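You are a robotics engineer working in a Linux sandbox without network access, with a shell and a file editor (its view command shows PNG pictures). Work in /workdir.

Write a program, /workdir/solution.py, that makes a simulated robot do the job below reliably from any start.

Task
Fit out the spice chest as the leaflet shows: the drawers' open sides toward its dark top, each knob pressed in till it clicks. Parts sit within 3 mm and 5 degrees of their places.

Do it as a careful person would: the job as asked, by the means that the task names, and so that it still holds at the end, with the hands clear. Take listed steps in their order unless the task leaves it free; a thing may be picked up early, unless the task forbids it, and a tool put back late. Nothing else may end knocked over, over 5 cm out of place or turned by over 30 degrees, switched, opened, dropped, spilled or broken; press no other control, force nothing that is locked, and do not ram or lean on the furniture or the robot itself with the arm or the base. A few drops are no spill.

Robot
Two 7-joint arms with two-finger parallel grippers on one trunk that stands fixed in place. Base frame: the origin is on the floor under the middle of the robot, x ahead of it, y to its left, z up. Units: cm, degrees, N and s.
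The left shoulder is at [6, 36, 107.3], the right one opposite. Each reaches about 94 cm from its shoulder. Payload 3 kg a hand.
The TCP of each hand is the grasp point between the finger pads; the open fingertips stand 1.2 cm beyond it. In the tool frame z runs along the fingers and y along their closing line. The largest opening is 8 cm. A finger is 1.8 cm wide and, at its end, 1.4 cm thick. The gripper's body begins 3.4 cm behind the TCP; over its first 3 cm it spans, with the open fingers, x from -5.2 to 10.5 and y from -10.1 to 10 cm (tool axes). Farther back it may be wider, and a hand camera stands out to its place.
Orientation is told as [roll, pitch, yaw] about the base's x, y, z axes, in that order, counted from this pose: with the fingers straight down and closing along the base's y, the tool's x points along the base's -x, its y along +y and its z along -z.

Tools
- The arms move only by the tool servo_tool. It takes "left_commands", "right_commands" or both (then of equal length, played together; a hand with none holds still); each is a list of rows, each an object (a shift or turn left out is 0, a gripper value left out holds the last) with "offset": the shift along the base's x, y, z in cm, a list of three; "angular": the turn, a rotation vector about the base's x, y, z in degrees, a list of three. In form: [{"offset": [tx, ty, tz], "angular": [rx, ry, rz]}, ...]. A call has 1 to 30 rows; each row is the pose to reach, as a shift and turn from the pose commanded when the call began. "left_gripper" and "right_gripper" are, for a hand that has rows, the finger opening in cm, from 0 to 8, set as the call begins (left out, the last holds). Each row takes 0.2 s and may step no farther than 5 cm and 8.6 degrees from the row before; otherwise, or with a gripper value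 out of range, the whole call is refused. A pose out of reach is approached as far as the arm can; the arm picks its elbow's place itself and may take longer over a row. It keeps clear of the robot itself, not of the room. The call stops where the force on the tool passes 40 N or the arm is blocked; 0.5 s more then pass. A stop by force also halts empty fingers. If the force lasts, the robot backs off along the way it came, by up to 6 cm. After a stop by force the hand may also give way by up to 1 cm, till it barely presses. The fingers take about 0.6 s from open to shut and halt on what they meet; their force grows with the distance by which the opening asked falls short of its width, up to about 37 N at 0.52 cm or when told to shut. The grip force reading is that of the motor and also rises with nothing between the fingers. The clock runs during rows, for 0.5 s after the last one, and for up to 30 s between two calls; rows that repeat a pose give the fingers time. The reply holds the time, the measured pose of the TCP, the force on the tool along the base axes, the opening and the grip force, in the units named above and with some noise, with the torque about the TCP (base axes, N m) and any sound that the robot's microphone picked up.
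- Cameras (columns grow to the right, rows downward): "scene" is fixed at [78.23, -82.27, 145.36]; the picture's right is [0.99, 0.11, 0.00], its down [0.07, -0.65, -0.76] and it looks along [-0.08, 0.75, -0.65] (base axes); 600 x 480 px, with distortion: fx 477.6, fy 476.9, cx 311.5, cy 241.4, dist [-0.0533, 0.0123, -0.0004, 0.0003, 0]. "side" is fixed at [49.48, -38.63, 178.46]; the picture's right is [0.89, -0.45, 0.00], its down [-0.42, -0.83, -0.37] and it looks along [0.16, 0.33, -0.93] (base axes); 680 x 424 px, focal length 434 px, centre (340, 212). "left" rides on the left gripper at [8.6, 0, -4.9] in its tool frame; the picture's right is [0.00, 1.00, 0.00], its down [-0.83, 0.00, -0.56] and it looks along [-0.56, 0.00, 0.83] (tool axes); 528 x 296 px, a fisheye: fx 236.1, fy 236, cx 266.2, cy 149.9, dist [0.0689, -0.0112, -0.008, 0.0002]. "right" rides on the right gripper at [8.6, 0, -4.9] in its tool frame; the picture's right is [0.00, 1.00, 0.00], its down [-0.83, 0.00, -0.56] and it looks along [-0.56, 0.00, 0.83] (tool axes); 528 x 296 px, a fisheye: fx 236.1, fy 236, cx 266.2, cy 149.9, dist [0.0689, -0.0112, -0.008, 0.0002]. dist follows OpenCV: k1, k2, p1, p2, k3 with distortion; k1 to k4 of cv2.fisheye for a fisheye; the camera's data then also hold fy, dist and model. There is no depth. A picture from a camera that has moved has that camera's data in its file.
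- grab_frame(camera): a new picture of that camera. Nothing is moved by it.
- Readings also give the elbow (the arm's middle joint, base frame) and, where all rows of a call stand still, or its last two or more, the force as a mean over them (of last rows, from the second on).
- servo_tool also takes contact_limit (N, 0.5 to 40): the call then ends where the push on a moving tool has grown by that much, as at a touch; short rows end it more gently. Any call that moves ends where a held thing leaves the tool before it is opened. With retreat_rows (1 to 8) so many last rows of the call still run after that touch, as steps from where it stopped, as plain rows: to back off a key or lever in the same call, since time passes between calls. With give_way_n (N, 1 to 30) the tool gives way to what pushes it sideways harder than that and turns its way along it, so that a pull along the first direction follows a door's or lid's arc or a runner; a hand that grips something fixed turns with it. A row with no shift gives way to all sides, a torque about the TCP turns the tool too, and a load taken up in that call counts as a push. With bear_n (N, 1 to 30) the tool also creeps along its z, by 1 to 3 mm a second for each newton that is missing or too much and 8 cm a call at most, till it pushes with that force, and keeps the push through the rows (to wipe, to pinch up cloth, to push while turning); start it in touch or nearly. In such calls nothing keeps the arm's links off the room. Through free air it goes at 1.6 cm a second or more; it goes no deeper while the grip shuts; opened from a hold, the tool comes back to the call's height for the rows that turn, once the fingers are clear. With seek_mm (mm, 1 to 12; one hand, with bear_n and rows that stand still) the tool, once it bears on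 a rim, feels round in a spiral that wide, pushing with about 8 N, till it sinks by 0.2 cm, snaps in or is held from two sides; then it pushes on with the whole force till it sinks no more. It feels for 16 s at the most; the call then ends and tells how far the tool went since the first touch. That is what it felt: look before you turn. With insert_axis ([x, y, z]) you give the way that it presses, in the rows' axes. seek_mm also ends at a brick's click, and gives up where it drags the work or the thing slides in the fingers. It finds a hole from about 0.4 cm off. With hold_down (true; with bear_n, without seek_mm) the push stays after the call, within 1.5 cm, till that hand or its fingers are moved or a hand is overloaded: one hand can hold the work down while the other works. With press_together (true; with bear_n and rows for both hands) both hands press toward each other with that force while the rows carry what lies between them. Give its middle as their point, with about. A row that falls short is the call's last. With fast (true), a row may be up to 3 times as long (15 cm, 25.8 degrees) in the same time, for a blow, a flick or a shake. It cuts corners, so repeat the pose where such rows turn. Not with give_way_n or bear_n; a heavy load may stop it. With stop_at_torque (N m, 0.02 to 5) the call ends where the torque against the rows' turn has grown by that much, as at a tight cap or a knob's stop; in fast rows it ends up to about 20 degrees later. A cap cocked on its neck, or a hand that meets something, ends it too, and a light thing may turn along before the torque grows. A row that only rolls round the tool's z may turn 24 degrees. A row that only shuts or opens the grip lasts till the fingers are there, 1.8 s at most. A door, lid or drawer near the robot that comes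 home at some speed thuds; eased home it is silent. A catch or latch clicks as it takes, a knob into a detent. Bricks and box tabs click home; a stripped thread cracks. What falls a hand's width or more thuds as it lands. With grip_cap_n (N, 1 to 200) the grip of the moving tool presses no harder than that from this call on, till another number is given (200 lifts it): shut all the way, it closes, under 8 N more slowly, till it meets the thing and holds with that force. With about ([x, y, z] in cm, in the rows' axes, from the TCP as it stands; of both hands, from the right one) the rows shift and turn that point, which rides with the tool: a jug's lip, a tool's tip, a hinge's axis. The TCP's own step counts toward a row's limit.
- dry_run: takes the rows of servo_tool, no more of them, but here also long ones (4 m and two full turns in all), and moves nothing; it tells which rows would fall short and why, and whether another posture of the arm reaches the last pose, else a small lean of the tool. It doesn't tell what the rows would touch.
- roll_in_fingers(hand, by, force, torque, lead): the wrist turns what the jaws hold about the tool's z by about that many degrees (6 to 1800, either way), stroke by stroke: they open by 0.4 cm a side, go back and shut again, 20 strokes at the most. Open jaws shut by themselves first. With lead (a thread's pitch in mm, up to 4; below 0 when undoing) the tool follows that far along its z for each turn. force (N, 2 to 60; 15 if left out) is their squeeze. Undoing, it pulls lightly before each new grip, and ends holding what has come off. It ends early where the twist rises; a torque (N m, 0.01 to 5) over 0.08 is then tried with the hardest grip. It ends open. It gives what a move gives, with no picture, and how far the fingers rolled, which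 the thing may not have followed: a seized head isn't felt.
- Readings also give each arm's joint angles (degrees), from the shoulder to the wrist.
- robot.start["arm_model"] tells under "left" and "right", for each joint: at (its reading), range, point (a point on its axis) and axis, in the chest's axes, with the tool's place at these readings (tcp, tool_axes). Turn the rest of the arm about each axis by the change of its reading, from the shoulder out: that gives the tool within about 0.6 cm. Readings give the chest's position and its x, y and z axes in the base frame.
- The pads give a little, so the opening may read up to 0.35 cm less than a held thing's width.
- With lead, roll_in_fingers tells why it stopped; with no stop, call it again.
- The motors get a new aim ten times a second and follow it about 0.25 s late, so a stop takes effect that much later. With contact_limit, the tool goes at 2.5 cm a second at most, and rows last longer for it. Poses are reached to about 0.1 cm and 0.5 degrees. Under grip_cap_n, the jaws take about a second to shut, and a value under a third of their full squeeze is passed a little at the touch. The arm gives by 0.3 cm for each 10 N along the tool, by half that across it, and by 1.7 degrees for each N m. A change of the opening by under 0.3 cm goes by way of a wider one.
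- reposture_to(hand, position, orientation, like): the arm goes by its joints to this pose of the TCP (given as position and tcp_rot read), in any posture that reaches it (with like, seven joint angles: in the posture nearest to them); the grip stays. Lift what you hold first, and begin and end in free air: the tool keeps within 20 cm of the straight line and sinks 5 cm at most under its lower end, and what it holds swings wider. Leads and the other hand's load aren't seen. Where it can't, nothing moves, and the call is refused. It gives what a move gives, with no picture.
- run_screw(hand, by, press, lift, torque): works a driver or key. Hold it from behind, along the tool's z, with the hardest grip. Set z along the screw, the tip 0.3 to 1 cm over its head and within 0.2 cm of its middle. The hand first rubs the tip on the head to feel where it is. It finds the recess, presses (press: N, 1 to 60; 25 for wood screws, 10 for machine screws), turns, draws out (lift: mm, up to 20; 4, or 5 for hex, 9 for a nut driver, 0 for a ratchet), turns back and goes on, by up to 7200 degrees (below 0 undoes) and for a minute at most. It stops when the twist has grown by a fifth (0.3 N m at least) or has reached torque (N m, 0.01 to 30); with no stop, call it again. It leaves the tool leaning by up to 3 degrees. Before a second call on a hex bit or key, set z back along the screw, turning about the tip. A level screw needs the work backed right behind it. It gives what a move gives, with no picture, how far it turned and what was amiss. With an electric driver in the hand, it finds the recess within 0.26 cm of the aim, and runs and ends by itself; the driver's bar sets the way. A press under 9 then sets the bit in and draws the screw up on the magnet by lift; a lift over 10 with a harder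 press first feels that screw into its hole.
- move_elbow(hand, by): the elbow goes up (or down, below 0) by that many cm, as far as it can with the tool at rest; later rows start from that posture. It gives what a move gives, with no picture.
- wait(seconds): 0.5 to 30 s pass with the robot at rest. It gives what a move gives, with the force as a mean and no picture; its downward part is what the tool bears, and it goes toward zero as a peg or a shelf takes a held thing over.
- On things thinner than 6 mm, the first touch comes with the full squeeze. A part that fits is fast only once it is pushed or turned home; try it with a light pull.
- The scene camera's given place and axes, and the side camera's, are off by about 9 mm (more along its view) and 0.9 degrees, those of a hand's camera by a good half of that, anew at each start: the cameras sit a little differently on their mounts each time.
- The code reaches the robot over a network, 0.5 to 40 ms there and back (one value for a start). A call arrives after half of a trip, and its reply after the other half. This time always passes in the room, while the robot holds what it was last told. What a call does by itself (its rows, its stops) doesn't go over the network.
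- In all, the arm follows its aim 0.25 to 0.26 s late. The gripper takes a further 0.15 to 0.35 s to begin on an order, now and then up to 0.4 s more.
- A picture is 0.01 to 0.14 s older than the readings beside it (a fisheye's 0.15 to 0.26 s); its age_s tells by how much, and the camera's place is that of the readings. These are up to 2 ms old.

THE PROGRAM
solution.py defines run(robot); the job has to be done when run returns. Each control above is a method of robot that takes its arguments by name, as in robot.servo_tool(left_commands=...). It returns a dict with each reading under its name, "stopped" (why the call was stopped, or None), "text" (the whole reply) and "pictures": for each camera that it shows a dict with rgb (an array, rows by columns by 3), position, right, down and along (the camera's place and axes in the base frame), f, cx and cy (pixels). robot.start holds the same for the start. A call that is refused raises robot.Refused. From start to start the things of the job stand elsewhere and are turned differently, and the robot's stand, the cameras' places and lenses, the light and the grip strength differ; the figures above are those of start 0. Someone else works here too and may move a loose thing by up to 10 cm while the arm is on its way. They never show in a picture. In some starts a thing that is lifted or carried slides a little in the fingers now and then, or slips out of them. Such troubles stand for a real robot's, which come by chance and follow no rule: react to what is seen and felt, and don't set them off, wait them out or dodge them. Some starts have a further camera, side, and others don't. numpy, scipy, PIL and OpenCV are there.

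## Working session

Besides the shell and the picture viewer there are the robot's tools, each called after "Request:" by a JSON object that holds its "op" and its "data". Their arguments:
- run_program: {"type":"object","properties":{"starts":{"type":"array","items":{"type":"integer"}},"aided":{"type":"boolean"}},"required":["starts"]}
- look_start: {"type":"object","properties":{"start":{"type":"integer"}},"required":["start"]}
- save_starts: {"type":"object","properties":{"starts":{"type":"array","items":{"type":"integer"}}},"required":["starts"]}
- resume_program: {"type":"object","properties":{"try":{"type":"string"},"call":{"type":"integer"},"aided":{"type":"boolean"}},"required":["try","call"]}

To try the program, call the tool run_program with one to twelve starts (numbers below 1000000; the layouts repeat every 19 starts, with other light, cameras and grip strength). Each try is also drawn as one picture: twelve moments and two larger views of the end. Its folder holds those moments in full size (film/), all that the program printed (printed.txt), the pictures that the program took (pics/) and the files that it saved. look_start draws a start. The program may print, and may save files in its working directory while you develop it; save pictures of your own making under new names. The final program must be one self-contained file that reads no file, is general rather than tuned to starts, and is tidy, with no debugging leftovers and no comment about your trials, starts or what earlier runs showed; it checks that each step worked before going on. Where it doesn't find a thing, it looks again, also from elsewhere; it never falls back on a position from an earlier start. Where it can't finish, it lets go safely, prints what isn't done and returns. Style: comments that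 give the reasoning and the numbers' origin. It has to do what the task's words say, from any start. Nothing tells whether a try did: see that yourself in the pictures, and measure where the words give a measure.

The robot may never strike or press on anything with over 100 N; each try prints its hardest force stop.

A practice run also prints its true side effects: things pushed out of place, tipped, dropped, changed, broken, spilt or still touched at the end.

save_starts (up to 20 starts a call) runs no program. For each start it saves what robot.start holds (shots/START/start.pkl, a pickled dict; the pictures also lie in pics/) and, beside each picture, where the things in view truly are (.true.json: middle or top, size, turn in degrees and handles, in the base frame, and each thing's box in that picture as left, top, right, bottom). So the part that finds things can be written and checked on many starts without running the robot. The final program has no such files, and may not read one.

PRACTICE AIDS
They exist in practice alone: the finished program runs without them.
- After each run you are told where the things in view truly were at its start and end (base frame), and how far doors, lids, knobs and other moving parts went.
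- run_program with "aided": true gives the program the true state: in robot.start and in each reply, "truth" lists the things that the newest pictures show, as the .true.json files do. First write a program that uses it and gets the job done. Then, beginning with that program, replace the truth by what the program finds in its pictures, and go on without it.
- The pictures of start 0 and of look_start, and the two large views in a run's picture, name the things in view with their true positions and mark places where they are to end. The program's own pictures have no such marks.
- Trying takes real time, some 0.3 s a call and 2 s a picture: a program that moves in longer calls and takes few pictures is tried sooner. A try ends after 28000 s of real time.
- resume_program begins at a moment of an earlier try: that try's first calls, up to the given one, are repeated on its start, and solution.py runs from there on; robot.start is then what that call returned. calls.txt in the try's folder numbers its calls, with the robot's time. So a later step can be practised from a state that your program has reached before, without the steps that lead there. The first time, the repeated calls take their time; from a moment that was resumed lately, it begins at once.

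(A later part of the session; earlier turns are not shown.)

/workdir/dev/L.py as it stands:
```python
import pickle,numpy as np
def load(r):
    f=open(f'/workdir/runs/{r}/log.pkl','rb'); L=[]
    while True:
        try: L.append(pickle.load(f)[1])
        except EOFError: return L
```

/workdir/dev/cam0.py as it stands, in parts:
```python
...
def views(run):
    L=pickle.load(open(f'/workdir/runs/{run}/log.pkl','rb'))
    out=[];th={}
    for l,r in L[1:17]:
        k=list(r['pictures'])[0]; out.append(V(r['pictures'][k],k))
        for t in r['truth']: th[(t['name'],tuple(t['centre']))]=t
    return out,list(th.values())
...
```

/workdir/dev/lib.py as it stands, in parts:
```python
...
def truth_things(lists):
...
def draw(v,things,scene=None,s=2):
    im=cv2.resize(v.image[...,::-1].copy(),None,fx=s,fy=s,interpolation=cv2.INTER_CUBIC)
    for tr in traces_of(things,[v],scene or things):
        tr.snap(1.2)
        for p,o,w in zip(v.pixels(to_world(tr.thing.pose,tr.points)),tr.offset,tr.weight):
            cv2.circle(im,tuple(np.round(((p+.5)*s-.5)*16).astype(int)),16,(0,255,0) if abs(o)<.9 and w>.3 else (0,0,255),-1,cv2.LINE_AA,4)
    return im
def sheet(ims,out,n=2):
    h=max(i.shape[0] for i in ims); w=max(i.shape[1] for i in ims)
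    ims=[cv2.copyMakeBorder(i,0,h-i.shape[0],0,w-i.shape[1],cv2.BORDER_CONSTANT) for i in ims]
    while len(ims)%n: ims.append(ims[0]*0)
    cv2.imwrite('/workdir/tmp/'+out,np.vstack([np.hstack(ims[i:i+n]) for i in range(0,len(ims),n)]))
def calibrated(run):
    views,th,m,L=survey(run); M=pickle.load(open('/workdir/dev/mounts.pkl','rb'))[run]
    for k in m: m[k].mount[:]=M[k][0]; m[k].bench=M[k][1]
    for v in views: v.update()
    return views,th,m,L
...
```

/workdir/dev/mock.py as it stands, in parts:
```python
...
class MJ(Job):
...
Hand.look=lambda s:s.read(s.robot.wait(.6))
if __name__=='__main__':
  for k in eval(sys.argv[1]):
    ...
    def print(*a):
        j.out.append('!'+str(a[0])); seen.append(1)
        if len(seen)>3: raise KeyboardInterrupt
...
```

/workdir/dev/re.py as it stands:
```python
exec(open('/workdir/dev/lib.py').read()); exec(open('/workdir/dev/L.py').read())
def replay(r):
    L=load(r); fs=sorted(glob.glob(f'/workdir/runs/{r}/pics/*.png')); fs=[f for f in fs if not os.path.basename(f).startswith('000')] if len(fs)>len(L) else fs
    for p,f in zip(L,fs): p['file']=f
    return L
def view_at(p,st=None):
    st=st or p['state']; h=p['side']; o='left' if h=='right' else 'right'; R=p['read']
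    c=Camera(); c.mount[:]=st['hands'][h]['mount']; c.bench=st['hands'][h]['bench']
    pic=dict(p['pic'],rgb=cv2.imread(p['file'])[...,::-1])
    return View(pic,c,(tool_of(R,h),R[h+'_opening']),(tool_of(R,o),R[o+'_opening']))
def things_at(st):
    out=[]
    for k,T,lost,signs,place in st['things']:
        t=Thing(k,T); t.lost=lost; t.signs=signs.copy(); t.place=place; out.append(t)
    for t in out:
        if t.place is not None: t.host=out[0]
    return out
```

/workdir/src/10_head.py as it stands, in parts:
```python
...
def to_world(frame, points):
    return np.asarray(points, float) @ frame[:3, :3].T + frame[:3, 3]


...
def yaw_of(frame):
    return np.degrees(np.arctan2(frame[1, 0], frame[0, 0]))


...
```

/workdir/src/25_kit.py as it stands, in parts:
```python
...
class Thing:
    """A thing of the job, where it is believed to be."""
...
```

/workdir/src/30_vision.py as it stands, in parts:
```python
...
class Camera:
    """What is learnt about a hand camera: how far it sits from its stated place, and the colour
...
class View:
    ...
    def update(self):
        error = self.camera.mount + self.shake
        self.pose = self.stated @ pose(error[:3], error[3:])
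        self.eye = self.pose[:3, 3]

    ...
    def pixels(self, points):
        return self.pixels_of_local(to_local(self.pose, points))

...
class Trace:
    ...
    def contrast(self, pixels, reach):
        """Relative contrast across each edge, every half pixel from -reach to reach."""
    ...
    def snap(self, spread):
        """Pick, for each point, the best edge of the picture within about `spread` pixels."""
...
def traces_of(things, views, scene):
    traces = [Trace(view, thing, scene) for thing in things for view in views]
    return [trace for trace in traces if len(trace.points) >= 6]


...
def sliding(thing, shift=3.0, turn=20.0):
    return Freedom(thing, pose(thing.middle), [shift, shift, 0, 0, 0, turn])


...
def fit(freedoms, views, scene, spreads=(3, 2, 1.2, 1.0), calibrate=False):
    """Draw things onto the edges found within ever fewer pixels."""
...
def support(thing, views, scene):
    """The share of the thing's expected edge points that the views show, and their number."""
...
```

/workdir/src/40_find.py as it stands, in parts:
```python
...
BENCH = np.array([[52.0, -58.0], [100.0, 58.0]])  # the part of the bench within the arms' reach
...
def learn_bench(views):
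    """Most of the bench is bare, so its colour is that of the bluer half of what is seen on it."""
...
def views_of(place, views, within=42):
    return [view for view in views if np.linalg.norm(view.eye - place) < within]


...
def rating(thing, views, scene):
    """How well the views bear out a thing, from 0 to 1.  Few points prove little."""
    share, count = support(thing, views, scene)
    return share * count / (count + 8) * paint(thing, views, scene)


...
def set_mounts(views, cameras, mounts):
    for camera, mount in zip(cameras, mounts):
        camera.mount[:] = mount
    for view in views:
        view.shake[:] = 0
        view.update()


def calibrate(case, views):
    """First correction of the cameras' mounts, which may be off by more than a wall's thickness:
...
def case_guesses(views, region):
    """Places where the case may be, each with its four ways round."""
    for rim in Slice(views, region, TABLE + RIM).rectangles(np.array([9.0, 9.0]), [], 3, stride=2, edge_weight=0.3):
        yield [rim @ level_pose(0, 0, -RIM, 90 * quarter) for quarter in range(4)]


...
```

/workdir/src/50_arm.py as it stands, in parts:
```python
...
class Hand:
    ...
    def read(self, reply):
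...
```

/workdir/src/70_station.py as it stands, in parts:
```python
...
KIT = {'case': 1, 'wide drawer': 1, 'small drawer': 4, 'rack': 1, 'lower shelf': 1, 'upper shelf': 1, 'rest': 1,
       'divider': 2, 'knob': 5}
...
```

Request:
{"op": "run_program", "data": {"starts": [20,21,24,29,30,35], "aided": true}}

```text
start 20: the program ran to its end; ended at 448 s after 283 calls; force stops 0; side effects: none; picture: runs/015_start20/film.png
truly, at the start (base frame, cm): spice chest case middle [76.7, -1.4, 78.1], turned 140.0 degrees; one-groove shelf middle [85.0, 22.2, 78.2], turned -90.0 degrees; two-groove shelf middle [79.0, 22.1, 78.2], turned -90.0 degrees; divider middle [73.0, 25.4, 78.2], turned -90.0 degrees; divider middle [73.0, 18.8, 78.2], turned -90.0 degrees; wide drawer middle [65.4, -34.5, 77.5], turned 91.0 degrees; small drawer middle [61.1, -20.7, 77.5], turned 171.0 degrees; small drawer middle [77.2, -21.1, 77.5], turned 107.0 degrees; small drawer middle [79.7, -34.2, 77.5], turned 46.0 degrees; small drawer middle [90.2, -26.5, 77.5], turned -59.0 degrees; drawer knob middle [57.9, 23.9, 75.5], turned 172.0 degrees; drawer knob middle [67.6, 15.6, 75.5], turned 72.0 degrees; drawer knob middle [64.6, 41.5, 75.5], turned -45.0 degrees; drawer knob middle [67.6, 26.1, 75.5], turned 6.0 degrees; drawer knob middle [72.9, 35.3, 75.5], turned 134.0 degrees; knob rack middle [63.0, 25.5, 74.9], turned -90.0 degrees
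truly, at the end (base frame, cm): spice chest case middle [76.7, -1.4, 78.1], turned 140.0 degrees; one-groove shelf middle [85.3, 22.2, 78.2], turned -90.0 degrees; two-groove shelf middle [81.7, 20.8, 78.0], turned -90.0 degrees; divider middle [73.0, 30.0, 77.0], turned 90.0 degrees; divider middle [73.1, 19.2, 78.2], turned -90.0 degrees; wide drawer middle [77.5, -2.1, 80.6], turned 115.0 degrees; small drawer middle [61.1, -20.7, 77.5], turned 171.0 degrees; small drawer middle [77.2, -21.1, 77.5], turned 107.0 degrees; small drawer middle [79.4, -34.0, 77.5], turned 41.0 degrees; small drawer middle [88.9, -22.8, 77.5], turned -55.0 degrees; drawer knob middle [57.9, 23.9, 75.5], turned 172.0 degrees; drawer knob middle [68.5, 5.8, 75.5], turned 32.0 degrees; drawer knob middle [63.8, 40.8, 74.8], turned -45.0 degrees; drawer knob middle [67.6, 26.1, 75.5], turned 6.0 degrees; drawer knob middle [72.9, 35.3, 75.5], turned 134.0 degrees; shelf rest middle [79.0, 22.1, 75.2], turned -90.0 degrees

start 21: the program ran to its end; ended at 461 s after 288 calls; force stops 0; side effects: chest drawer0 on the floor; picture: runs/015_start21/film.png
truly, at the start (base frame, cm): spice chest case middle [75.0, -0.5, 78.1], turned 90.0 degrees; one-groove shelf middle [89.1, 23.9, 78.2], turned -94.0 degrees; two-groove shelf middle [83.1, 24.3, 78.2], turned -94.0 degrees; divider middle [77.3, 28.0, 78.2], turned -94.0 degrees; divider middle [76.9, 21.4, 78.2], turned -94.0 degrees; wide drawer middle [58.0, -14.5, 77.5], turned 86.0 degrees; small drawer middle [72.0, -42.2, 77.5], turned 115.0 degrees; small drawer middle [71.9, -26.4, 77.5], turned -42.0 degrees; small drawer middle [81.2, -16.3, 77.5], turned 133.0 degrees; small drawer middle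 [83.4, -26.7, 77.5], turned 164.0 degrees; drawer knob middle [76.2, 13.0, 75.5], turned -113.0 degrees; drawer knob middle [55.3, 30.3, 75.5], turned 52.0 degrees; drawer knob middle [82.4, 36.1, 75.5], turned -82.0 degrees; drawer knob middle [74.4, 35.2, 75.5], turned 144.0 degrees; drawer knob middle [68.5, 42.3, 75.5], turned 58.0 degrees; knob rack middle [63.0, 25.5, 74.9], turned -90.0 degrees
truly, at the end (base frame, cm): spice chest case middle [75.0, -0.5, 78.1], turned 90.0 degrees; one-groove shelf middle [89.2, 23.9, 78.2], turned -94.0 degrees; two-groove shelf middle [83.1, 24.3, 78.2], turned -94.0 degrees; divider middle [77.8, 34.4, 76.8], turned 86.0 degrees; divider middle [70.4, 2.1, 78.1], turned -90.0 degrees; wide drawer middle [-33.9, -40.2, 3.5], turned 57.0 degrees; small drawer middle [73.6, 2.7, 78.2], turned 136.0 degrees; small drawer middle [73.8, -19.0, 77.5], turned -36.0 degrees; small drawer middle [81.2, -16.3, 77.5], turned 133.0 degrees; small drawer middle [83.4, -26.7, 77.5], turned 164.0 degrees; drawer knob middle [76.2, 13.0, 75.5], turned -113.0 degrees; drawer knob middle [55.3, 30.3, 75.5], turned 52.0 degrees; drawer knob middle [80.2, 26.4, 78.0], turned -84.0 degrees; drawer knob middle [74.4, 35.2, 75.5], turned 144.0 degrees; drawer knob middle [72.5, 14.9, 74.8], turned 21.0 degrees; leaflet middle [102.7, -12.4, 87.3], turned -85.0 degrees

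start 24: the program ran to its end; ended at 503 s after 324 calls; force stops 0; side effects: none; picture: runs/015_start24/film.png
truly, at the start (base frame, cm): spice chest case middle [75.0, -0.5, 78.1], turned 90.0 degrees; one-groove shelf middle [86.3, 23.6, 78.2], turned -87.0 degrees; two-groove shelf middle [80.4, 23.3, 78.2], turned -87.0 degrees; divider middle [74.2, 26.3, 78.2], turned -87.0 degrees; divider middle [74.5, 19.7, 78.2], turned -87.0 degrees; wide drawer middle [73.1, -38.2, 77.5], turned 118.0 degrees; small drawer middle [64.8, -22.3, 77.5], turned 31.0 degrees; small drawer middle [75.6, -18.0, 77.5], turned 12.0 degrees; small drawer middle [89.0, -24.5, 77.5], turned 102.0 degrees; small drawer middle [85.1, -37.5, 77.5], turned -176.0 degrees; drawer knob middle [81.0, 34.9, 75.5], turned -41.0 degrees; drawer knob middle [60.6, 3.0, 75.5], turned -175.0 degrees; drawer knob middle [73.6, 32.9, 75.5], turned 151.0 degrees; drawer knob middle [66.9, 39.8, 75.5], turned 158.0 degrees; drawer knob middle [58.4, 22.3, 75.5], turned -44.0 degrees; knob rack middle [63.0, 25.5, 74.9], turned -90.0 degrees
truly, at the end (base frame, cm): spice chest case middle [75.0, -0.5, 78.1], turned 90.0 degrees; one-groove shelf middle [84.0, 23.4, 78.0], turned -88.0 degrees; two-groove shelf middle [80.4, 23.3, 78.2], turned -88.0 degrees; divider middle [76.9, 24.8, 78.6], turned -88.0 degrees; divider middle [76.4, 14.0, 74.3], turned -85.0 degrees; wide drawer middle [73.0, -37.9, 77.5], turned 118.0 degrees; small drawer middle [64.1, -23.8, 77.5], turned 36.0 degrees; small drawer middle [75.6, -18.0, 77.5], turned 12.0 degrees; small drawer middle [89.0, -24.5, 77.5], turned 102.0 degrees; small drawer middle [76.3, 2.9, 76.8], turned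 84.0 degrees; drawer knob middle [81.0, 34.9, 75.5], turned -41.0 degrees; drawer knob middle [69.3, 2.9, 75.4], turned 171.0 degrees; drawer knob middle [77.6, 12.6, 75.4], turned 175.0 degrees; drawer knob middle [66.9, 39.8, 75.5], turned 158.0 degrees; drawer knob middle [58.4, 22.3, 75.5], turned -44.0 degrees; shelf rest middle [80.6, 23.3, 75.2], turned -88.0 degrees

start 29: the program crashed; ended at 73 s after 51 calls; force stops 0; side effects: none; picture: runs/015_start29/film.png
truly, at the start (base frame, cm): spice chest case middle [73.6, 2.3, 78.1], turned 7.0 degrees; one-groove shelf middle [86.1, 36.5, 78.2], turned -80.0 degrees; two-groove shelf middle [80.2, 35.5, 78.2], turned -80.0 degrees; divider middle [73.7, 37.7, 78.2], turned -80.0 degrees; divider middle [74.8, 31.2, 78.2], turned -80.0 degrees; wide drawer middle [57.6, -14.7, 77.5], turned -90.0 degrees; small drawer middle [79.9, -30.0, 77.5], turned -154.0 degrees; small drawer middle [68.7, -16.2, 77.5], turned 107.0 degrees; small drawer middle [66.4, -31.2, 77.5], turned 144.0 degrees; small drawer middle [93.5, -21.1, 77.5], turned 136.0 degrees; drawer knob middle [57.6, 40.7, 75.5], turned -111.0 degrees; drawer knob middle [90.2, 16.3, 75.5], turned 0.0 degrees; drawer knob middle [67.9, 20.2, 75.5], turned 151.0 degrees; drawer knob middle [78.5, 48.5, 75.5], turned 128.0 degrees; drawer knob middle [72.9, 47.6, 75.5], turned 12.0 degrees; knob rack middle [63.0, 35.5, 74.9], turned -90.0 degrees
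truly, at the end (base frame, cm): spice chest case middle [73.6, 2.3, 78.1], turned 7.0 degrees; one-groove shelf middle [86.1, 36.5, 78.2], turned -80.0 degrees; two-groove shelf middle [80.2, 35.5, 78.2], turned -80.0 degrees; divider middle [73.7, 37.7, 78.2], turned -80.0 degrees; divider middle [74.8, 31.2, 78.2], turned -80.0 degrees; wide drawer middle [57.6, -14.7, 77.5], turned -90.0 degrees; small drawer middle [79.9, -30.0, 77.5], turned -154.0 degrees; small drawer middle [68.7, -16.2, 77.5], turned 107.0 degrees; small drawer middle [66.4, -31.2, 77.5], turned 144.0 degrees; small drawer middle [93.5, -21.1, 77.5], turned 136.0 degrees; drawer knob middle [57.6, 40.7, 75.5], turned -111.0 degrees; drawer knob middle [90.2, 16.3, 75.5], turned 0.0 degrees; drawer knob middle [67.9, 20.2, 75.5], turned 151.0 degrees; drawer knob middle [78.5, 48.5, 75.5], turned 128.0 degrees; drawer knob middle [72.9, 47.6, 75.5], turned 12.0 degrees; knob rack middle [63.0, 35.5, 74.9], turned -90.0 degrees
Traceback (most recent call last):
  File "solution.py", line 1987, in run
    j.survey()
    ~~~~~~~~^^
  File "solution.py", line 1429, in survey
    raise Mishap('the case is not to be seen')
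<run_path>.Mishap: the case is not to be seen

start 30: the program ran to its end; ended at 370 s after 231 calls; force stops 0; side effects: none; picture: runs/015_start30/film.png
truly, at the start (base frame, cm): spice chest case middle [64.9, 1.3, 78.1], turned 77.0 degrees; one-groove shelf middle [89.5, 25.6, 78.2], turned -100.0 degrees; two-groove shelf middle [83.6, 26.7, 78.2], turned -100.0 degrees; divider middle [78.2, 31.0, 78.2], turned -100.0 degrees; divider middle [77.1, 24.5, 78.2], turned -100.0 degrees; wide drawer middle [71.0, -28.7, 77.5], turned 6.0 degrees; small drawer middle [83.0, -43.8, 77.5], turned 144.0 degrees; small drawer middle [67.6, -39.8, 77.5], turned 41.0 degrees; small drawer middle [71.4, -18.5, 77.5], turned -102.0 degrees; small drawer middle [86.6, -30.5, 77.5], turned -36.0 degrees; drawer knob middle [75.2, 40.8, 75.5], turned -133.0 degrees; drawer knob middle [56.8, 18.6, 75.5], turned -86.0 degrees; drawer knob middle [66.4, 40.8, 75.5], turned 18.0 degrees; drawer knob middle [71.2, 28.9, 75.5], turned 171.0 degrees; drawer knob middle [67.4, 17.4, 75.5], turned 166.0 degrees; knob rack middle [63.0, 25.5, 74.9], turned -90.0 degrees
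truly, at the end (base frame, cm): spice chest case middle [64.9, 1.3, 78.1], turned 77.0 degrees; one-groove shelf middle [89.5, 25.6, 78.2], turned -100.0 degrees; two-groove shelf middle [69.3, -1.9, 82.0], turned -107.0 degrees; divider middle [71.3, 28.3, 74.3], turned 179.0 degrees; divider middle [69.2, 15.7, 74.3], turned -86.0 degrees; wide drawer middle [62.4, -31.4, 77.5], turned 6.0 degrees; small drawer middle [82.6, -43.2, 77.5], turned 147.0 degrees; small drawer middle [75.5, -35.2, 77.6], turned -174.0 degrees; small drawer middle [71.4, -18.5, 77.5], turned -102.0 degrees; small drawer middle [86.6, -30.5, 77.5], turned -36.0 degrees; drawer knob middle [75.2, 40.8, 75.5], turned -133.0 degrees; drawer knob middle [56.8, 18.6, 75.5], turned -86.0 degrees; drawer knob middle [66.4, 40.8, 75.5], turned 18.0 degrees; drawer knob middle [69.7, 23.3, 74.8], turned 166.0 degrees; drawer knob middle [67.0, 23.1, 74.8], turned -147.0 degrees; shelf rest middle [83.6, 26.7, 75.2], turned -100.0 degrees

start 35: the program ran to its end; ended at 479 s after 294 calls; force stops 0; side effects: none; picture: runs/015_start35/film.png
truly, at the start (base frame, cm): spice chest case middle [80.2, -9.4, 78.1], turned -3.0 degrees; one-groove shelf middle [85.0, 20.5, 78.2], turned -90.0 degrees; two-groove shelf middle [79.0, 20.5, 78.2], turned -90.0 degrees; divider middle [73.0, 23.8, 78.2], turned -90.0 degrees; divider middle [73.0, 17.2, 78.2], turned -90.0 degrees; wide drawer middle [63.2, -36.7, 77.5], turned -100.0 degrees; small drawer middle [64.7, -15.4, 77.5], turned -85.0 degrees; small drawer middle [89.1, -41.7, 77.5], turned -48.0 degrees; small drawer middle [75.0, -38.0, 77.5], turned -104.0 degrees; small drawer middle [75.9, -25.2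, 77.5], turned -20.0 degrees; drawer knob middle [66.2, 4.9, 75.5], turned -172.0 degrees; drawer knob middle [70.8, 5.4, 75.5], turned -107.0 degrees; drawer knob middle [59.1, 34.1, 75.5], turned -59.0 degrees; drawer knob middle [93.3, 29.6, 75.5], turned -72.0 degrees; drawer knob middle [80.7, 9.0, 75.5], turned -19.0 degrees; knob rack middle [63.0, 20.5, 74.9], turned -90.0 degrees
truly, at the end (base frame, cm): spice chest case middle [80.3, -9.8, 78.1], turned -2.0 degrees; one-groove shelf middle [82.4, 8.8, 78.9], turned -82.0 degrees; two-groove shelf middle [76.3, 13.8, 77.7], turned -94.0 degrees; divider middle [73.0, 24.1, 78.2], turned -90.0 degrees; divider middle [72.8, 17.2, 78.2], turned -90.0 degrees; wide drawer middle [77.8, -13.3, 82.1], turned 104.0 degrees; small drawer middle [64.7, -15.4, 77.5], turned -85.0 degrees; small drawer middle [89.1, -41.7, 77.5], turned -48.0 degrees; small drawer middle [74.9, -38.7, 77.5], turned -97.0 degrees; small drawer middle [74.3, -29.5, 76.2], turned -2.0 degrees; drawer knob middle [66.2, 4.9, 75.5], turned -172.0 degrees; drawer knob middle [70.8, 5.5, 75.5], turned -107.0 degrees; drawer knob middle [63.9, -10.7, 74.8], turned -84.0 degrees; drawer knob middle [93.3, 29.6, 75.5], turned -72.0 degrees; drawer knob middle [80.5, 8.2, 74.8], turned -73.0 degrees; shelf rest middle [79.0, 20.5, 75.2], turned -90.0 degrees
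```

```bash
cd /workdir; cat > dev/t17.py <<'E'
exec(open('/workdir/dev/re.py').read())
L=replay(sys.argv[1])[:16]
cams={'left':Camera(),'right':Camera()}; views=[]
for p in L:
    v=view_at(p); v.camera=cams[p['side']]; v.update(); views.append(v)
learn_bench(views); print([c.bench for c in cams.values()])
cameras=list(cams.values())
for frames in case_guesses(views, BENCH):
    near=views_of(frames[0][:3,3],views); print(frames[0][:2,3],yaw_of(frames[0]),len(near))
    for frame in frames:
        case=Thing('case',frame); set_mounts(views,cameras,np.zeros((2,6))); calibrate(case,near); print('  ',support(case,near,[]),case.middle,round(yaw_of(case.pose),1),[c.mount.round(1) for c in cameras])
sheet([v.image[...,::-1] for v in views if v in views_of(np.array([73,2,74]),views)][:6],'a.png',3)
E
python3 dev/t17.py 015_start29
```

```text
Traceback (most recent call last):
  File "/workdir/dev/t17.py", line 1, in <module>
    exec(open('/workdir/dev/re.py').read())
  File "<string>", line 1, in <module>
  File "<string>", line 3, in <module>
    import re
  File "/workdir/dev/re.py", line 1, in <module>
    exec(open('/workdir/dev/lib.py').read()); exec(open('/workdir/dev/L.py').read())
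  File "<string>", line 3, in <module>
    __all__.extend([x for x in dir() if re.match("[A-Z][A-Z0-9_]+$", x)])
AttributeError: module 're' has no attribute 'match' (consider renaming '/workdir/dev/re.py' since it has the same name as the standard library module named 're' and prevents importing that standard library module)
```

View /workdir/tmp/a.png

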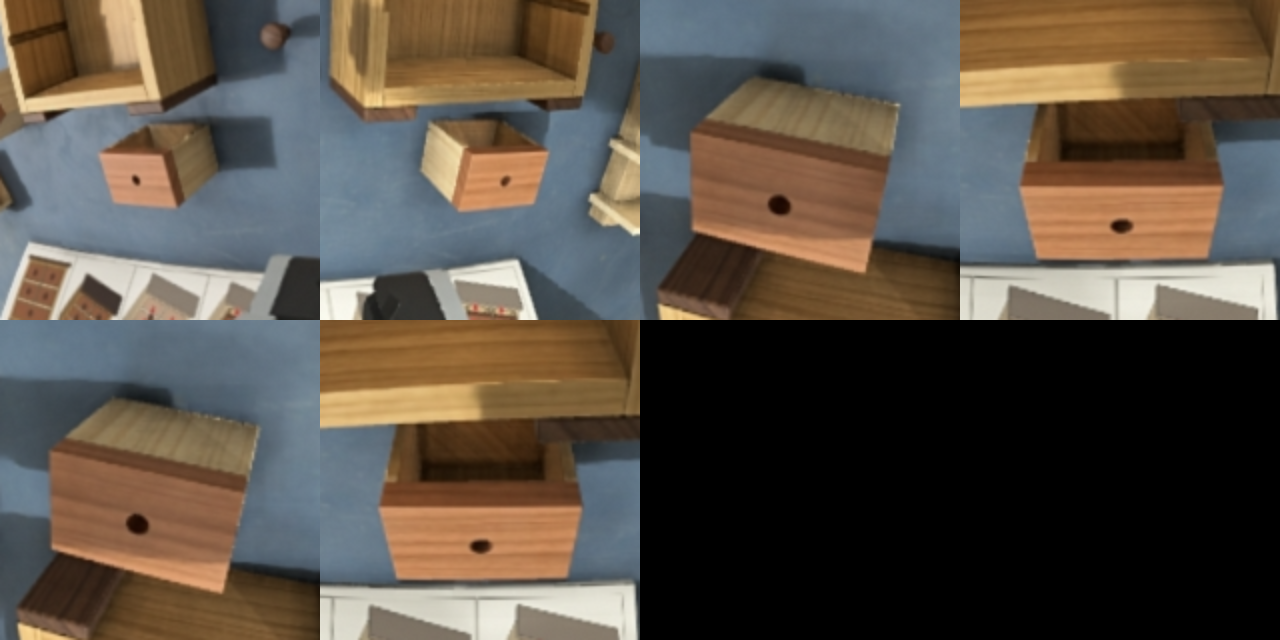

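```bash
cd /workdir; mv dev/re.py dev/rp.py; rm -rf dev/__pycache__; sed -i 's#dev/re.py#dev/rp.py#' dev/t17.py; python3 dev/t17.py 015_start29
```

```text
[array([4.736, 4.898, 5.024], dtype=float32), array([4.682, 4.836, 4.97 ], dtype=float32)]
[74.  2.] 7.639437268410978 7
   (np.float32(0.57933396), 2855) [73.685  2.408 78.075] 6.4 [array([-0.2, -0.6,  0.4, -0.1, -0.1,  0.3]), array([ 0.6,  0.5,  0.7, -0.1, -0. ,  0. ])]
   (np.float32(0.3585411), 2769) [73.741  2.568 78.073] 96.5 [array([-0.1, -0.6,  1.2,  0.8,  0.2,  0.2]), array([0.1, 1. , 0.5, 0.6, 0.7, 0. ])]
   (np.float32(0.45893976), 2931) [73.683  2.457 78.074] -173.5 [array([-1.1, -0.1,  0.2,  0.6,  1.1,  0.2]), array([ 0.5,  0.5,  0.6, -0. ,  0.1, -0.1])]
   (np.float32(0.32716268), 2915) [73.416  2.308 78.075] -82.1 [array([-0.1, -0.7, -0.5,  0.7, -0.7, -0.8]), array([ 0.3,  0. ,  0.9, -0.7,  0.4, -1.5])]
[78.8 38. ] 99.31268448934271 5
   (np.float32(0.21178485), 1775) [78.377 37.279 78.074] 100.6 [array([ 0.2, -1.4, -0.1, -0.7,  0.7, -0.9]), array([0., 0., 0., 0., 0., 0.])]
   (np.float32(0.16905268), 1905) [78.467 37.098 78.074] -167.1 [array([ 0.3, -1.5,  0.3, -0.1,  0.8, -3.2]), array([0., 0., 0., 0., 0., 0.])]
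   (np.float32(0.1491897), 2073) [78.222 36.982 78.074] -81.5 [array([ 1.3, -0.5, -0.1,  1. , -1. ,  0.3]), array([0., 0., 0., 0., 0., 0.])]
   (np.float32(0.18228671), 1795) [78.535 37.227 78.074] 12.1 [array([-0. , -1.9, -0.2, -0.4,  1.2, -2.9]), array([0., 0., 0., 0., 0., 0.])]
[74.4 -7.2] 0.0 8
   (np.float32(0.13736917), 3162) [74.713 -7.955 78.074] 4.0 [array([-0.1, -0.7, -0.4,  0.1,  0.5, -0.6]), array([ 0.1,  0.2,  0.7, -0.4,  0. ,  0.1])]
   (np.float32(0.1321256), 3131) [73.992 -7.851 78.075] 91.2 [array([-0.4, -1. , -1.3,  0.9, -0.3, -0.3]), array([-0.4, -0.6,  0.4, -1.3,  0.3,  0. ])]
   (np.float32(0.1307705), 3191) [74.687 -8.5   78.075] -175.5 [array([-0.1, -0.6, -0.7,  0. , -0.2,  0.3]), array([ 1.2,  0. ,  1.4, -0.4, -2.3, -1.2])]
   (np.float32(0.13859142), 3330) [74.193 -7.314 78.074] -86.2 [array([-0. , -1.2, -0. , -0.2, -0.6, -1.8]), array([ 1.3, -0. ,  0.3,  0.1, -1.4, -0.5])]
```

View /workdir/tmp/a.png

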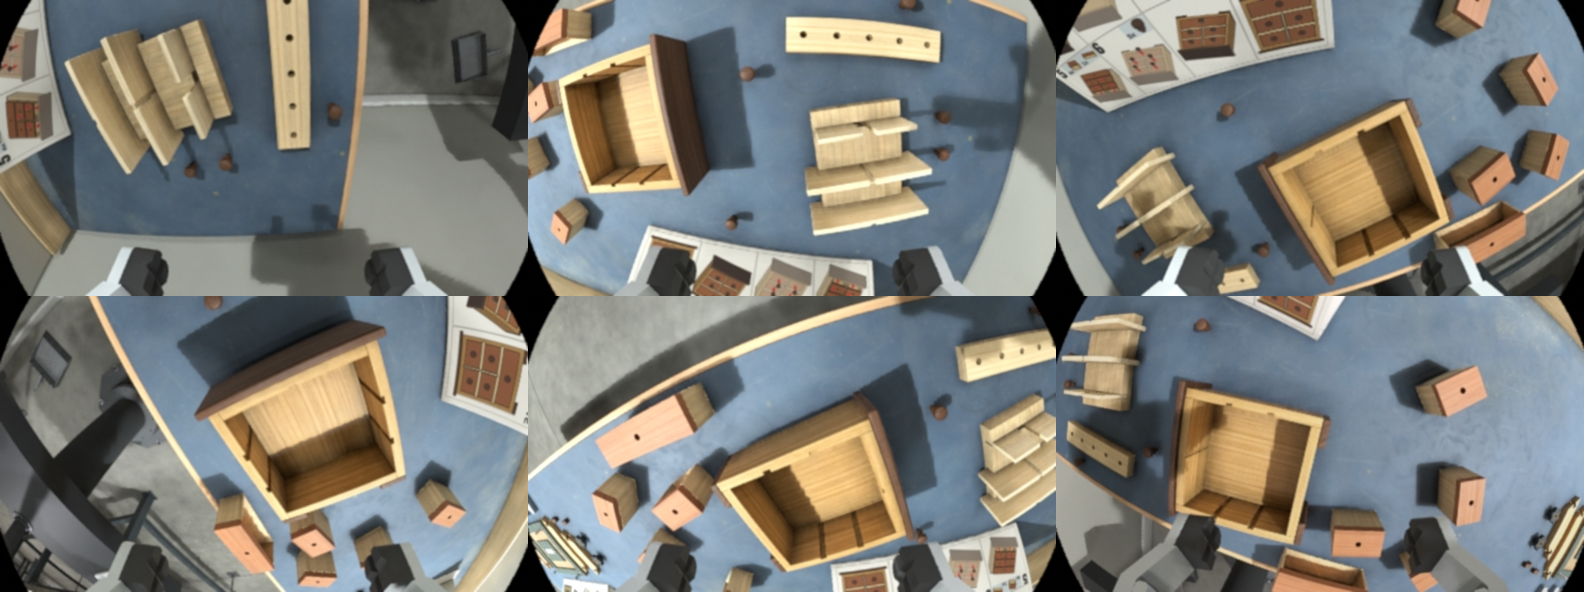

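```bash
cd /workdir; cat > dev/t18.py <<'E'
exec(open('/workdir/dev/rp.py').read())
def sets():
    for r in RUNS:
        views,th,m,L=calibrated(r); yield r,views,th
    for r in ['015_start29','015_start20','015_start21','015_start24','015_start30','015_start35']:
        L=replay(r)[:16]; cams={'left':Camera(),'right':Camera()}; views=[]
        for p in L:
            v=view_at(p); v.camera=cams[p['side']]; v.update(); views.append(v)
        learn_bench(views); th=truth_things([p['truth'] for p in L]); case=[t for t in th if t.kind=='case'][0]
        calibrate(case,views_of(case.middle,views)); fit([sliding(t) for t in th],views,th,(2,1.5,1),True); yield r,views,th
if __name__=='__main__':
  for r,views,th in sets():
    fit([sliding(t) for t in th],views,th,(1.5,1))
    out=[]
    for cam in (views[0].camera,views[-1].camera):
        W=[];C=[]
        for tr in traces_of(th,[v for v in views if v.camera is cam],th):
            tr.snap(1.2); px=tr.view.pixels(to_world(tr.thing.pose,tr.points))+tr.offset[:,None]*tr.normals
            s,c=tr.contrast(px,2); ok=c[:,4]>.25; W+=list((c[ok,2]+c[ok,6])/2/c[ok,4]); C+=list(c[:,4])
        out+=[np.median(W),np.percentile(C,50)]
    R={}
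    for t in th: R.setdefault(t.kind,[]).append(rating(t,views_of(t.middle,views),th))
    print(r,np.round(out,2),' '.join(f"{''.join(w[0] for w in k.split())}{min(R[k]):.2f}" for k in KIT if k in R))
E
python3 dev/t18.py
```

```text
004_start0 [0.67 0.31 0.6  0.36] c0.85 wd0.88 sd0.81 r0.90 ls0.90 us0.82 r0.81 d0.67 k0.82
004_start1 [0.7  0.29 0.56 0.36] c0.80 wd0.76 sd0.82 r0.89 ls0.93 us0.80 r0.86 d0.60 k0.79
004_start3 [0.55 0.39 0.57 0.38] c0.85 wd0.88 sd0.81 r0.98 ls0.91 us0.91 r0.94 d0.74 k0.84
004_start7 [0.63 0.34 0.57 0.38] c0.85 wd0.85 sd0.84 r0.92 ls0.85 us0.86 r0.88 d0.66 k0.75
004_start8 [0.56 0.36 0.61 0.36] c0.85 wd0.90 sd0.82 r0.95 ls0.96 us0.90 r0.90 d0.79 k0.38
004_start18 [0.59 0.37 0.61 0.34] c0.83 wd0.86 sd0.87 r0.94 ls0.96 us0.89 r0.90 d0.73 k0.87
005_start2 [0.48 0.44 0.7  0.29] c0.84 wd0.91 sd0.76 r0.97 ls0.95 us0.92 r0.92 d0.74 k0.82
005_start5 [0.64 0.34 0.63 0.35] c0.85 wd0.87 sd0.83 r0.92 ls0.93 us0.86 r0.91 d0.66 k0.80
005_start6 [0.55 0.39 0.59 0.37] c0.88 wd0.87 sd0.85 r0.94 ls0.94 us0.91 r0.94 d0.76 k0.69
005_start9 [0.54 0.39 0.61 0.36] c0.89 wd0.81 sd0.82 r0.94 ls0.95 us0.91 r0.90 d0.73 k0.86
005_start10 [0.62 0.34 0.58 0.39] c0.84 wd0.83 sd0.82 r0.88 ls0.93 us0.86 r0.88 d0.59 k0.88
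005_start11 [0.54 0.4  0.57 0.38] c0.86 wd0.86 sd0.78 r0.94 ls0.97 us0.93 r0.92 d0.80 k0.86
005_start12 [0.57 0.38 0.55 0.4 ] c0.87 wd0.84 sd0.83 r0.96 ls0.94 us0.91 r0.85 d0.81 k0.83
005_start13 [0.62 0.35 0.65 0.32] c0.84 wd0.85 sd0.80 r0.92 ls0.92 us0.88 r0.89 d0.74 k0.82
005_start14 [0.58 0.37 0.68 0.31] c0.84 wd0.80 sd0.70 r0.98 ls0.90 us0.88 r0.92 d0.75 k0.86
005_start15 [0.53 0.42 0.66 0.33] c0.87 wd0.85 sd0.70 r0.96 ls0.96 us0.94 r0.90 d0.76 k0.85
005_start16 [0.64 0.34 0.62 0.35] c0.81 wd0.86 sd0.85 r0.93 ls0.92 us0.81 r0.84 d0.58 k0.83
005_start17 [0.56 0.38 0.64 0.34] c0.86 wd0.83 sd0.78 r0.97 ls0.97 us0.91 r0.91 d0.75 k0.82
015_start29 [0.68 0.3  0.67 0.33] c0.67 wd0.78 sd0.69 r0.55 ls0.58 us0.58 r0.68 d0.48 k0.53
015_start20 [0.63 0.02 0.71 0.02] c0.03 wd0.01 sd0.01 r0.03 ls0.07 us0.04 r0.02 d0.02 k0.00
015_start21 [0.56 0.02 0.61 0.03] c0.04 wd0.01 sd0.02 r0.06 ls0.05 us0.03 r0.02 d0.02 k0.00
015_start24 [0.6  0.02 0.67 0.02] c0.04 wd0.01 sd0.01 r0.03 ls0.05 us0.07 r0.02 d0.07 k0.00
015_start30 [0.7  0.02 0.69 0.02] c0.03 wd0.02 sd0.01 r0.03 ls0.04 us0.05 r0.03 d0.04 k0.02
015_start35 [0.69 0.02 0.68 0.03] c0.03 wd0.01 sd0.01 r0.03 ls0.03 us0.05 r0.03 d0.03 k0.00
```

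```bash
cd /workdir; ls runs/015_start20/pics | wc -l; ls runs/015_start20/pics | head -3;  grep -c " pic " runs/015_start20/log.txt; cat > dev/t19.py <<'E'
exec(open('/workdir/dev/rp.py').read())
r='015_start29'
L=replay(r)[:16]; cams={'left':Camera(),'right':Camera()}; views=[]
for p in L:
    v=view_at(p); v.camera=cams[p['side']]; v.update(); views.append(v)
learn_bench(views); th=truth_things([p['truth'] for p in L]); case=[t for t in th if t.kind=='case'][0]
calibrate(case,views_of(case.middle,views))
for k in range(3):
    fit([sliding(t) for t in th],views,th,(3,2,1.5,1),True); print([c.mount.round(2) for c in cams.values()],[round(rating(t,views,th),2) for t in th])
for v in views:
    tr=traces_of(th,[v],th); [t.snap(1.2) for t in tr]
    print(v.shake.round(2), round(sum((t.weight*(abs(t.offset)<.9)).sum() for t in tr)/sum(len(t.points) for t in tr),2))
sheet([draw(views[i],th,s=1.5) for i in (2,4,6,13)],'a.png',2)
E
python3 dev/t19.py; grep "^#" runs/015_start29/log.txt | grep -v pic | cut -c1-120
```

```text
156
000_left.json
000_left.png
000_right.json
74
[array([-0.  , -0.42,  1.65,  0.84,  0.2 , -0.09]), array([ 0.48,  0.35,  0.64, -0.31,  0.17, -0.35])] [np.float64(0.8), np.float64(0.92), np.float64(0.86), np.float64(0.71), np.float64(0.62), np.float64(0.78), np.float64(0.84), np.float64(0.79), np.float64(0.82), np.float64(0.85), np.float64(0.93), np.float64(0.91), np.float64(0.87), np.float64(0.2), np.float64(0.93), np.float64(0.94), np.float64(0.86)]
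[array([ 0.04, -0.36,  1.67,  0.96,  0.13, -0.12]), array([ 0.48,  0.35,  0.65, -0.31,  0.17, -0.35])] [np.float64(0.8), np.float64(0.92), np.float64(0.85), np.float64(0.71), np.float64(0.64), np.float64(0.78), np.float64(0.85), np.float64(0.8), np.float64(0.82), np.float64(0.85), np.float64(0.92), np.float64(0.93), np.float64(0.88), np.float64(0.84), np.float64(0.92), np.float64(0.93), np.float64(0.86)]
[array([ 0.04, -0.36,  1.67,  0.96,  0.13, -0.12]), array([ 0.48,  0.35,  0.65, -0.31,  0.17, -0.35])] [np.float64(0.8), np.float64(0.92), np.float64(0.85), np.float64(0.71), np.float64(0.65), np.float64(0.77), np.float64(0.84), np.float64(0.8), np.float64(0.82), np.float64(0.85), np.float64(0.92), np.float64(0.92), np.float64(0.9), np.float64(0.83), np.float64(0.9), np.float64(0.93), np.float64(0.86)]
[ 0.   -0.01  0.02  0.02  0.01  0.02] 0.87
[-0.01 -0.02 -0.01  0.03 -0.01 -0.  ] 0.9
[ 0.01  0.   -0.01  0.   -0.02 -0.01] 0.83
[ 0.01 -0.01  0.02 -0.01 -0.    0.01] 0.84
[-0.    0.02  0.   -0.02  0.01  0.01] 0.86
[ 0.01  0.02 -0.01 -0.03  0.01 -0.  ] 0.87
[-0.    0.   -0.02 -0.01  0.   -0.01] 0.86
[-0.01 -0.01  0.01  0.02  0.01 -0.01] 0.86
[ 0.01  0.01  0.02 -0.01 -0.01  0.  ] 0.89
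[-0.01 -0.02 -0.    0.01 -0.01 -0.01] 0.94
[ 0.   -0.02 -0.01  0.03 -0.01 -0.01] 0.9
[ 0.    0.02 -0.   -0.03  0.02  0.  ] 0.87
[ 0.   -0.   -0.02 -0.01 -0.    0.  ] 0.89
[ 0.02 -0.01 -0.01  0.    0.01  0.01] 0.87
[-0.   -0.   -0.   -0.   -0.    0.01] 0.82
[-0.02  0.01  0.02  0.   -0.01 -0.01] 0.87
#1 2.0 r n6  [ 53.95 -49.9  103.16] [0.1 0.  0. ] F [-0.3  0.4  1.4] o 8.01 
#2 3.6 l n5 {'gripper': 8.0} [ 58.01  33.11 100.97] [-0.1  0.1  0. ] F [0.  0.3 0.7] o 7.98 
#5 7.6 l n12 {'gripper': 8.0} [66.07 35.97 99.99] [ 0.1 -0.1 85. ] F [-0.5  0.6  0.1] o 7.98 
#8 12.2 l n14 {'gripper': 8.0} [ 75.04  26.03 100.88] [-0.1 15.3  0.1] F [-0.6 -0.3 -0.2] o 7.98 
#11 16.9 l n15 {'gripper': 8.0} [ 70.01  35.93 100.01] [  0.    0.1 -95. ] F [ 0.1 -0.6 -0.1] o 7.98 
#14 21.3 l n14 {'gripper': 8.0} [ 80.    29.97 101.02] [ -0.2  18.  180. ] F [-0.1 -0.2 -0.4] o 7.98 
#17 24.4 l n7 {'gripper': 8.0} [ 79.96   5.94 101.91] [ -0.1  23.1 160. ] F [-0.2  0.6 -0.3] o 7.98 
#20 29.2 l n16 {'gripper': 8.0} [69.99 10.1  98.97] [   0.     0.  -110.1] F [-0.1  0.4 -0.7] o 7.98 
#23 33.7 l n14 {'gripper': 8.0} [62.    4.06 98.03] [ -2.5   7.3 -20. ] F [ 0.6  0.  -0.2] o 7.98 
#26 37.1 l n9  [ 55.89  38.06 103.04] [-0.1  0.1 -0.2] F [-0.3  0.2 -1.2] o 7.98 
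#27 38.7 r n5 {'gripper': 8.0} [ 57.99 -32.99 100.95] [-0.1  0.1  0. ] F [ 0.7 -0.8  0. ] o 8.01 
#30 42.8 r n12 {'gripper': 8.0} [ 65.97 -35.98  99.97] [ -0.2  -0.1 -85. ] F [0.2 0.5 1.1] o 8.01 
#33 47.2 r n14 {'gripper': 8.0} [ 75.05 -25.99 101.02] [ 0.2 14.8  0. ] F [0.9 0.  0.5] o 8.01 
#36 51.9 r n15 {'gripper': 8.0} [ 69.95 -35.99 100.06] [ 0.1  0.1 95. ] F [-0.3  0.8 -0.3] o 8.01 
#39 56.3 r n14 {'gripper': 8.0} [ 79.99 -29.97 101.03] [  0.   18.3 179.9] F [-0.5  0.1  0.4] o 8.01 
#42 59.4 r n7 {'gripper': 8.0} [ 79.97  -5.97 101.95] [   0.    23.4 -160.2] F [0.5 0.4 0.6] o 8.01 
#45 64.2 r n16 {'gripper': 8.0} [ 70.03 -10.04  98.98] [ -0.2  -0.1 109.9] F [0.5 0.  0.5] o 8.01 
#48 68.7 r n14 {'gripper': 8.0} [62.02 -4.06 97.93] [ 2.9  7.6 20.1] F [ 0.7 -1.1 -0.1] o 8.01 
#51 72.9 r n12  [ 53.96 -50.04 102.93] [ 0.2  0.1 -0.2] F [-0.6 -0.7 -0.4] o 8.01 
```

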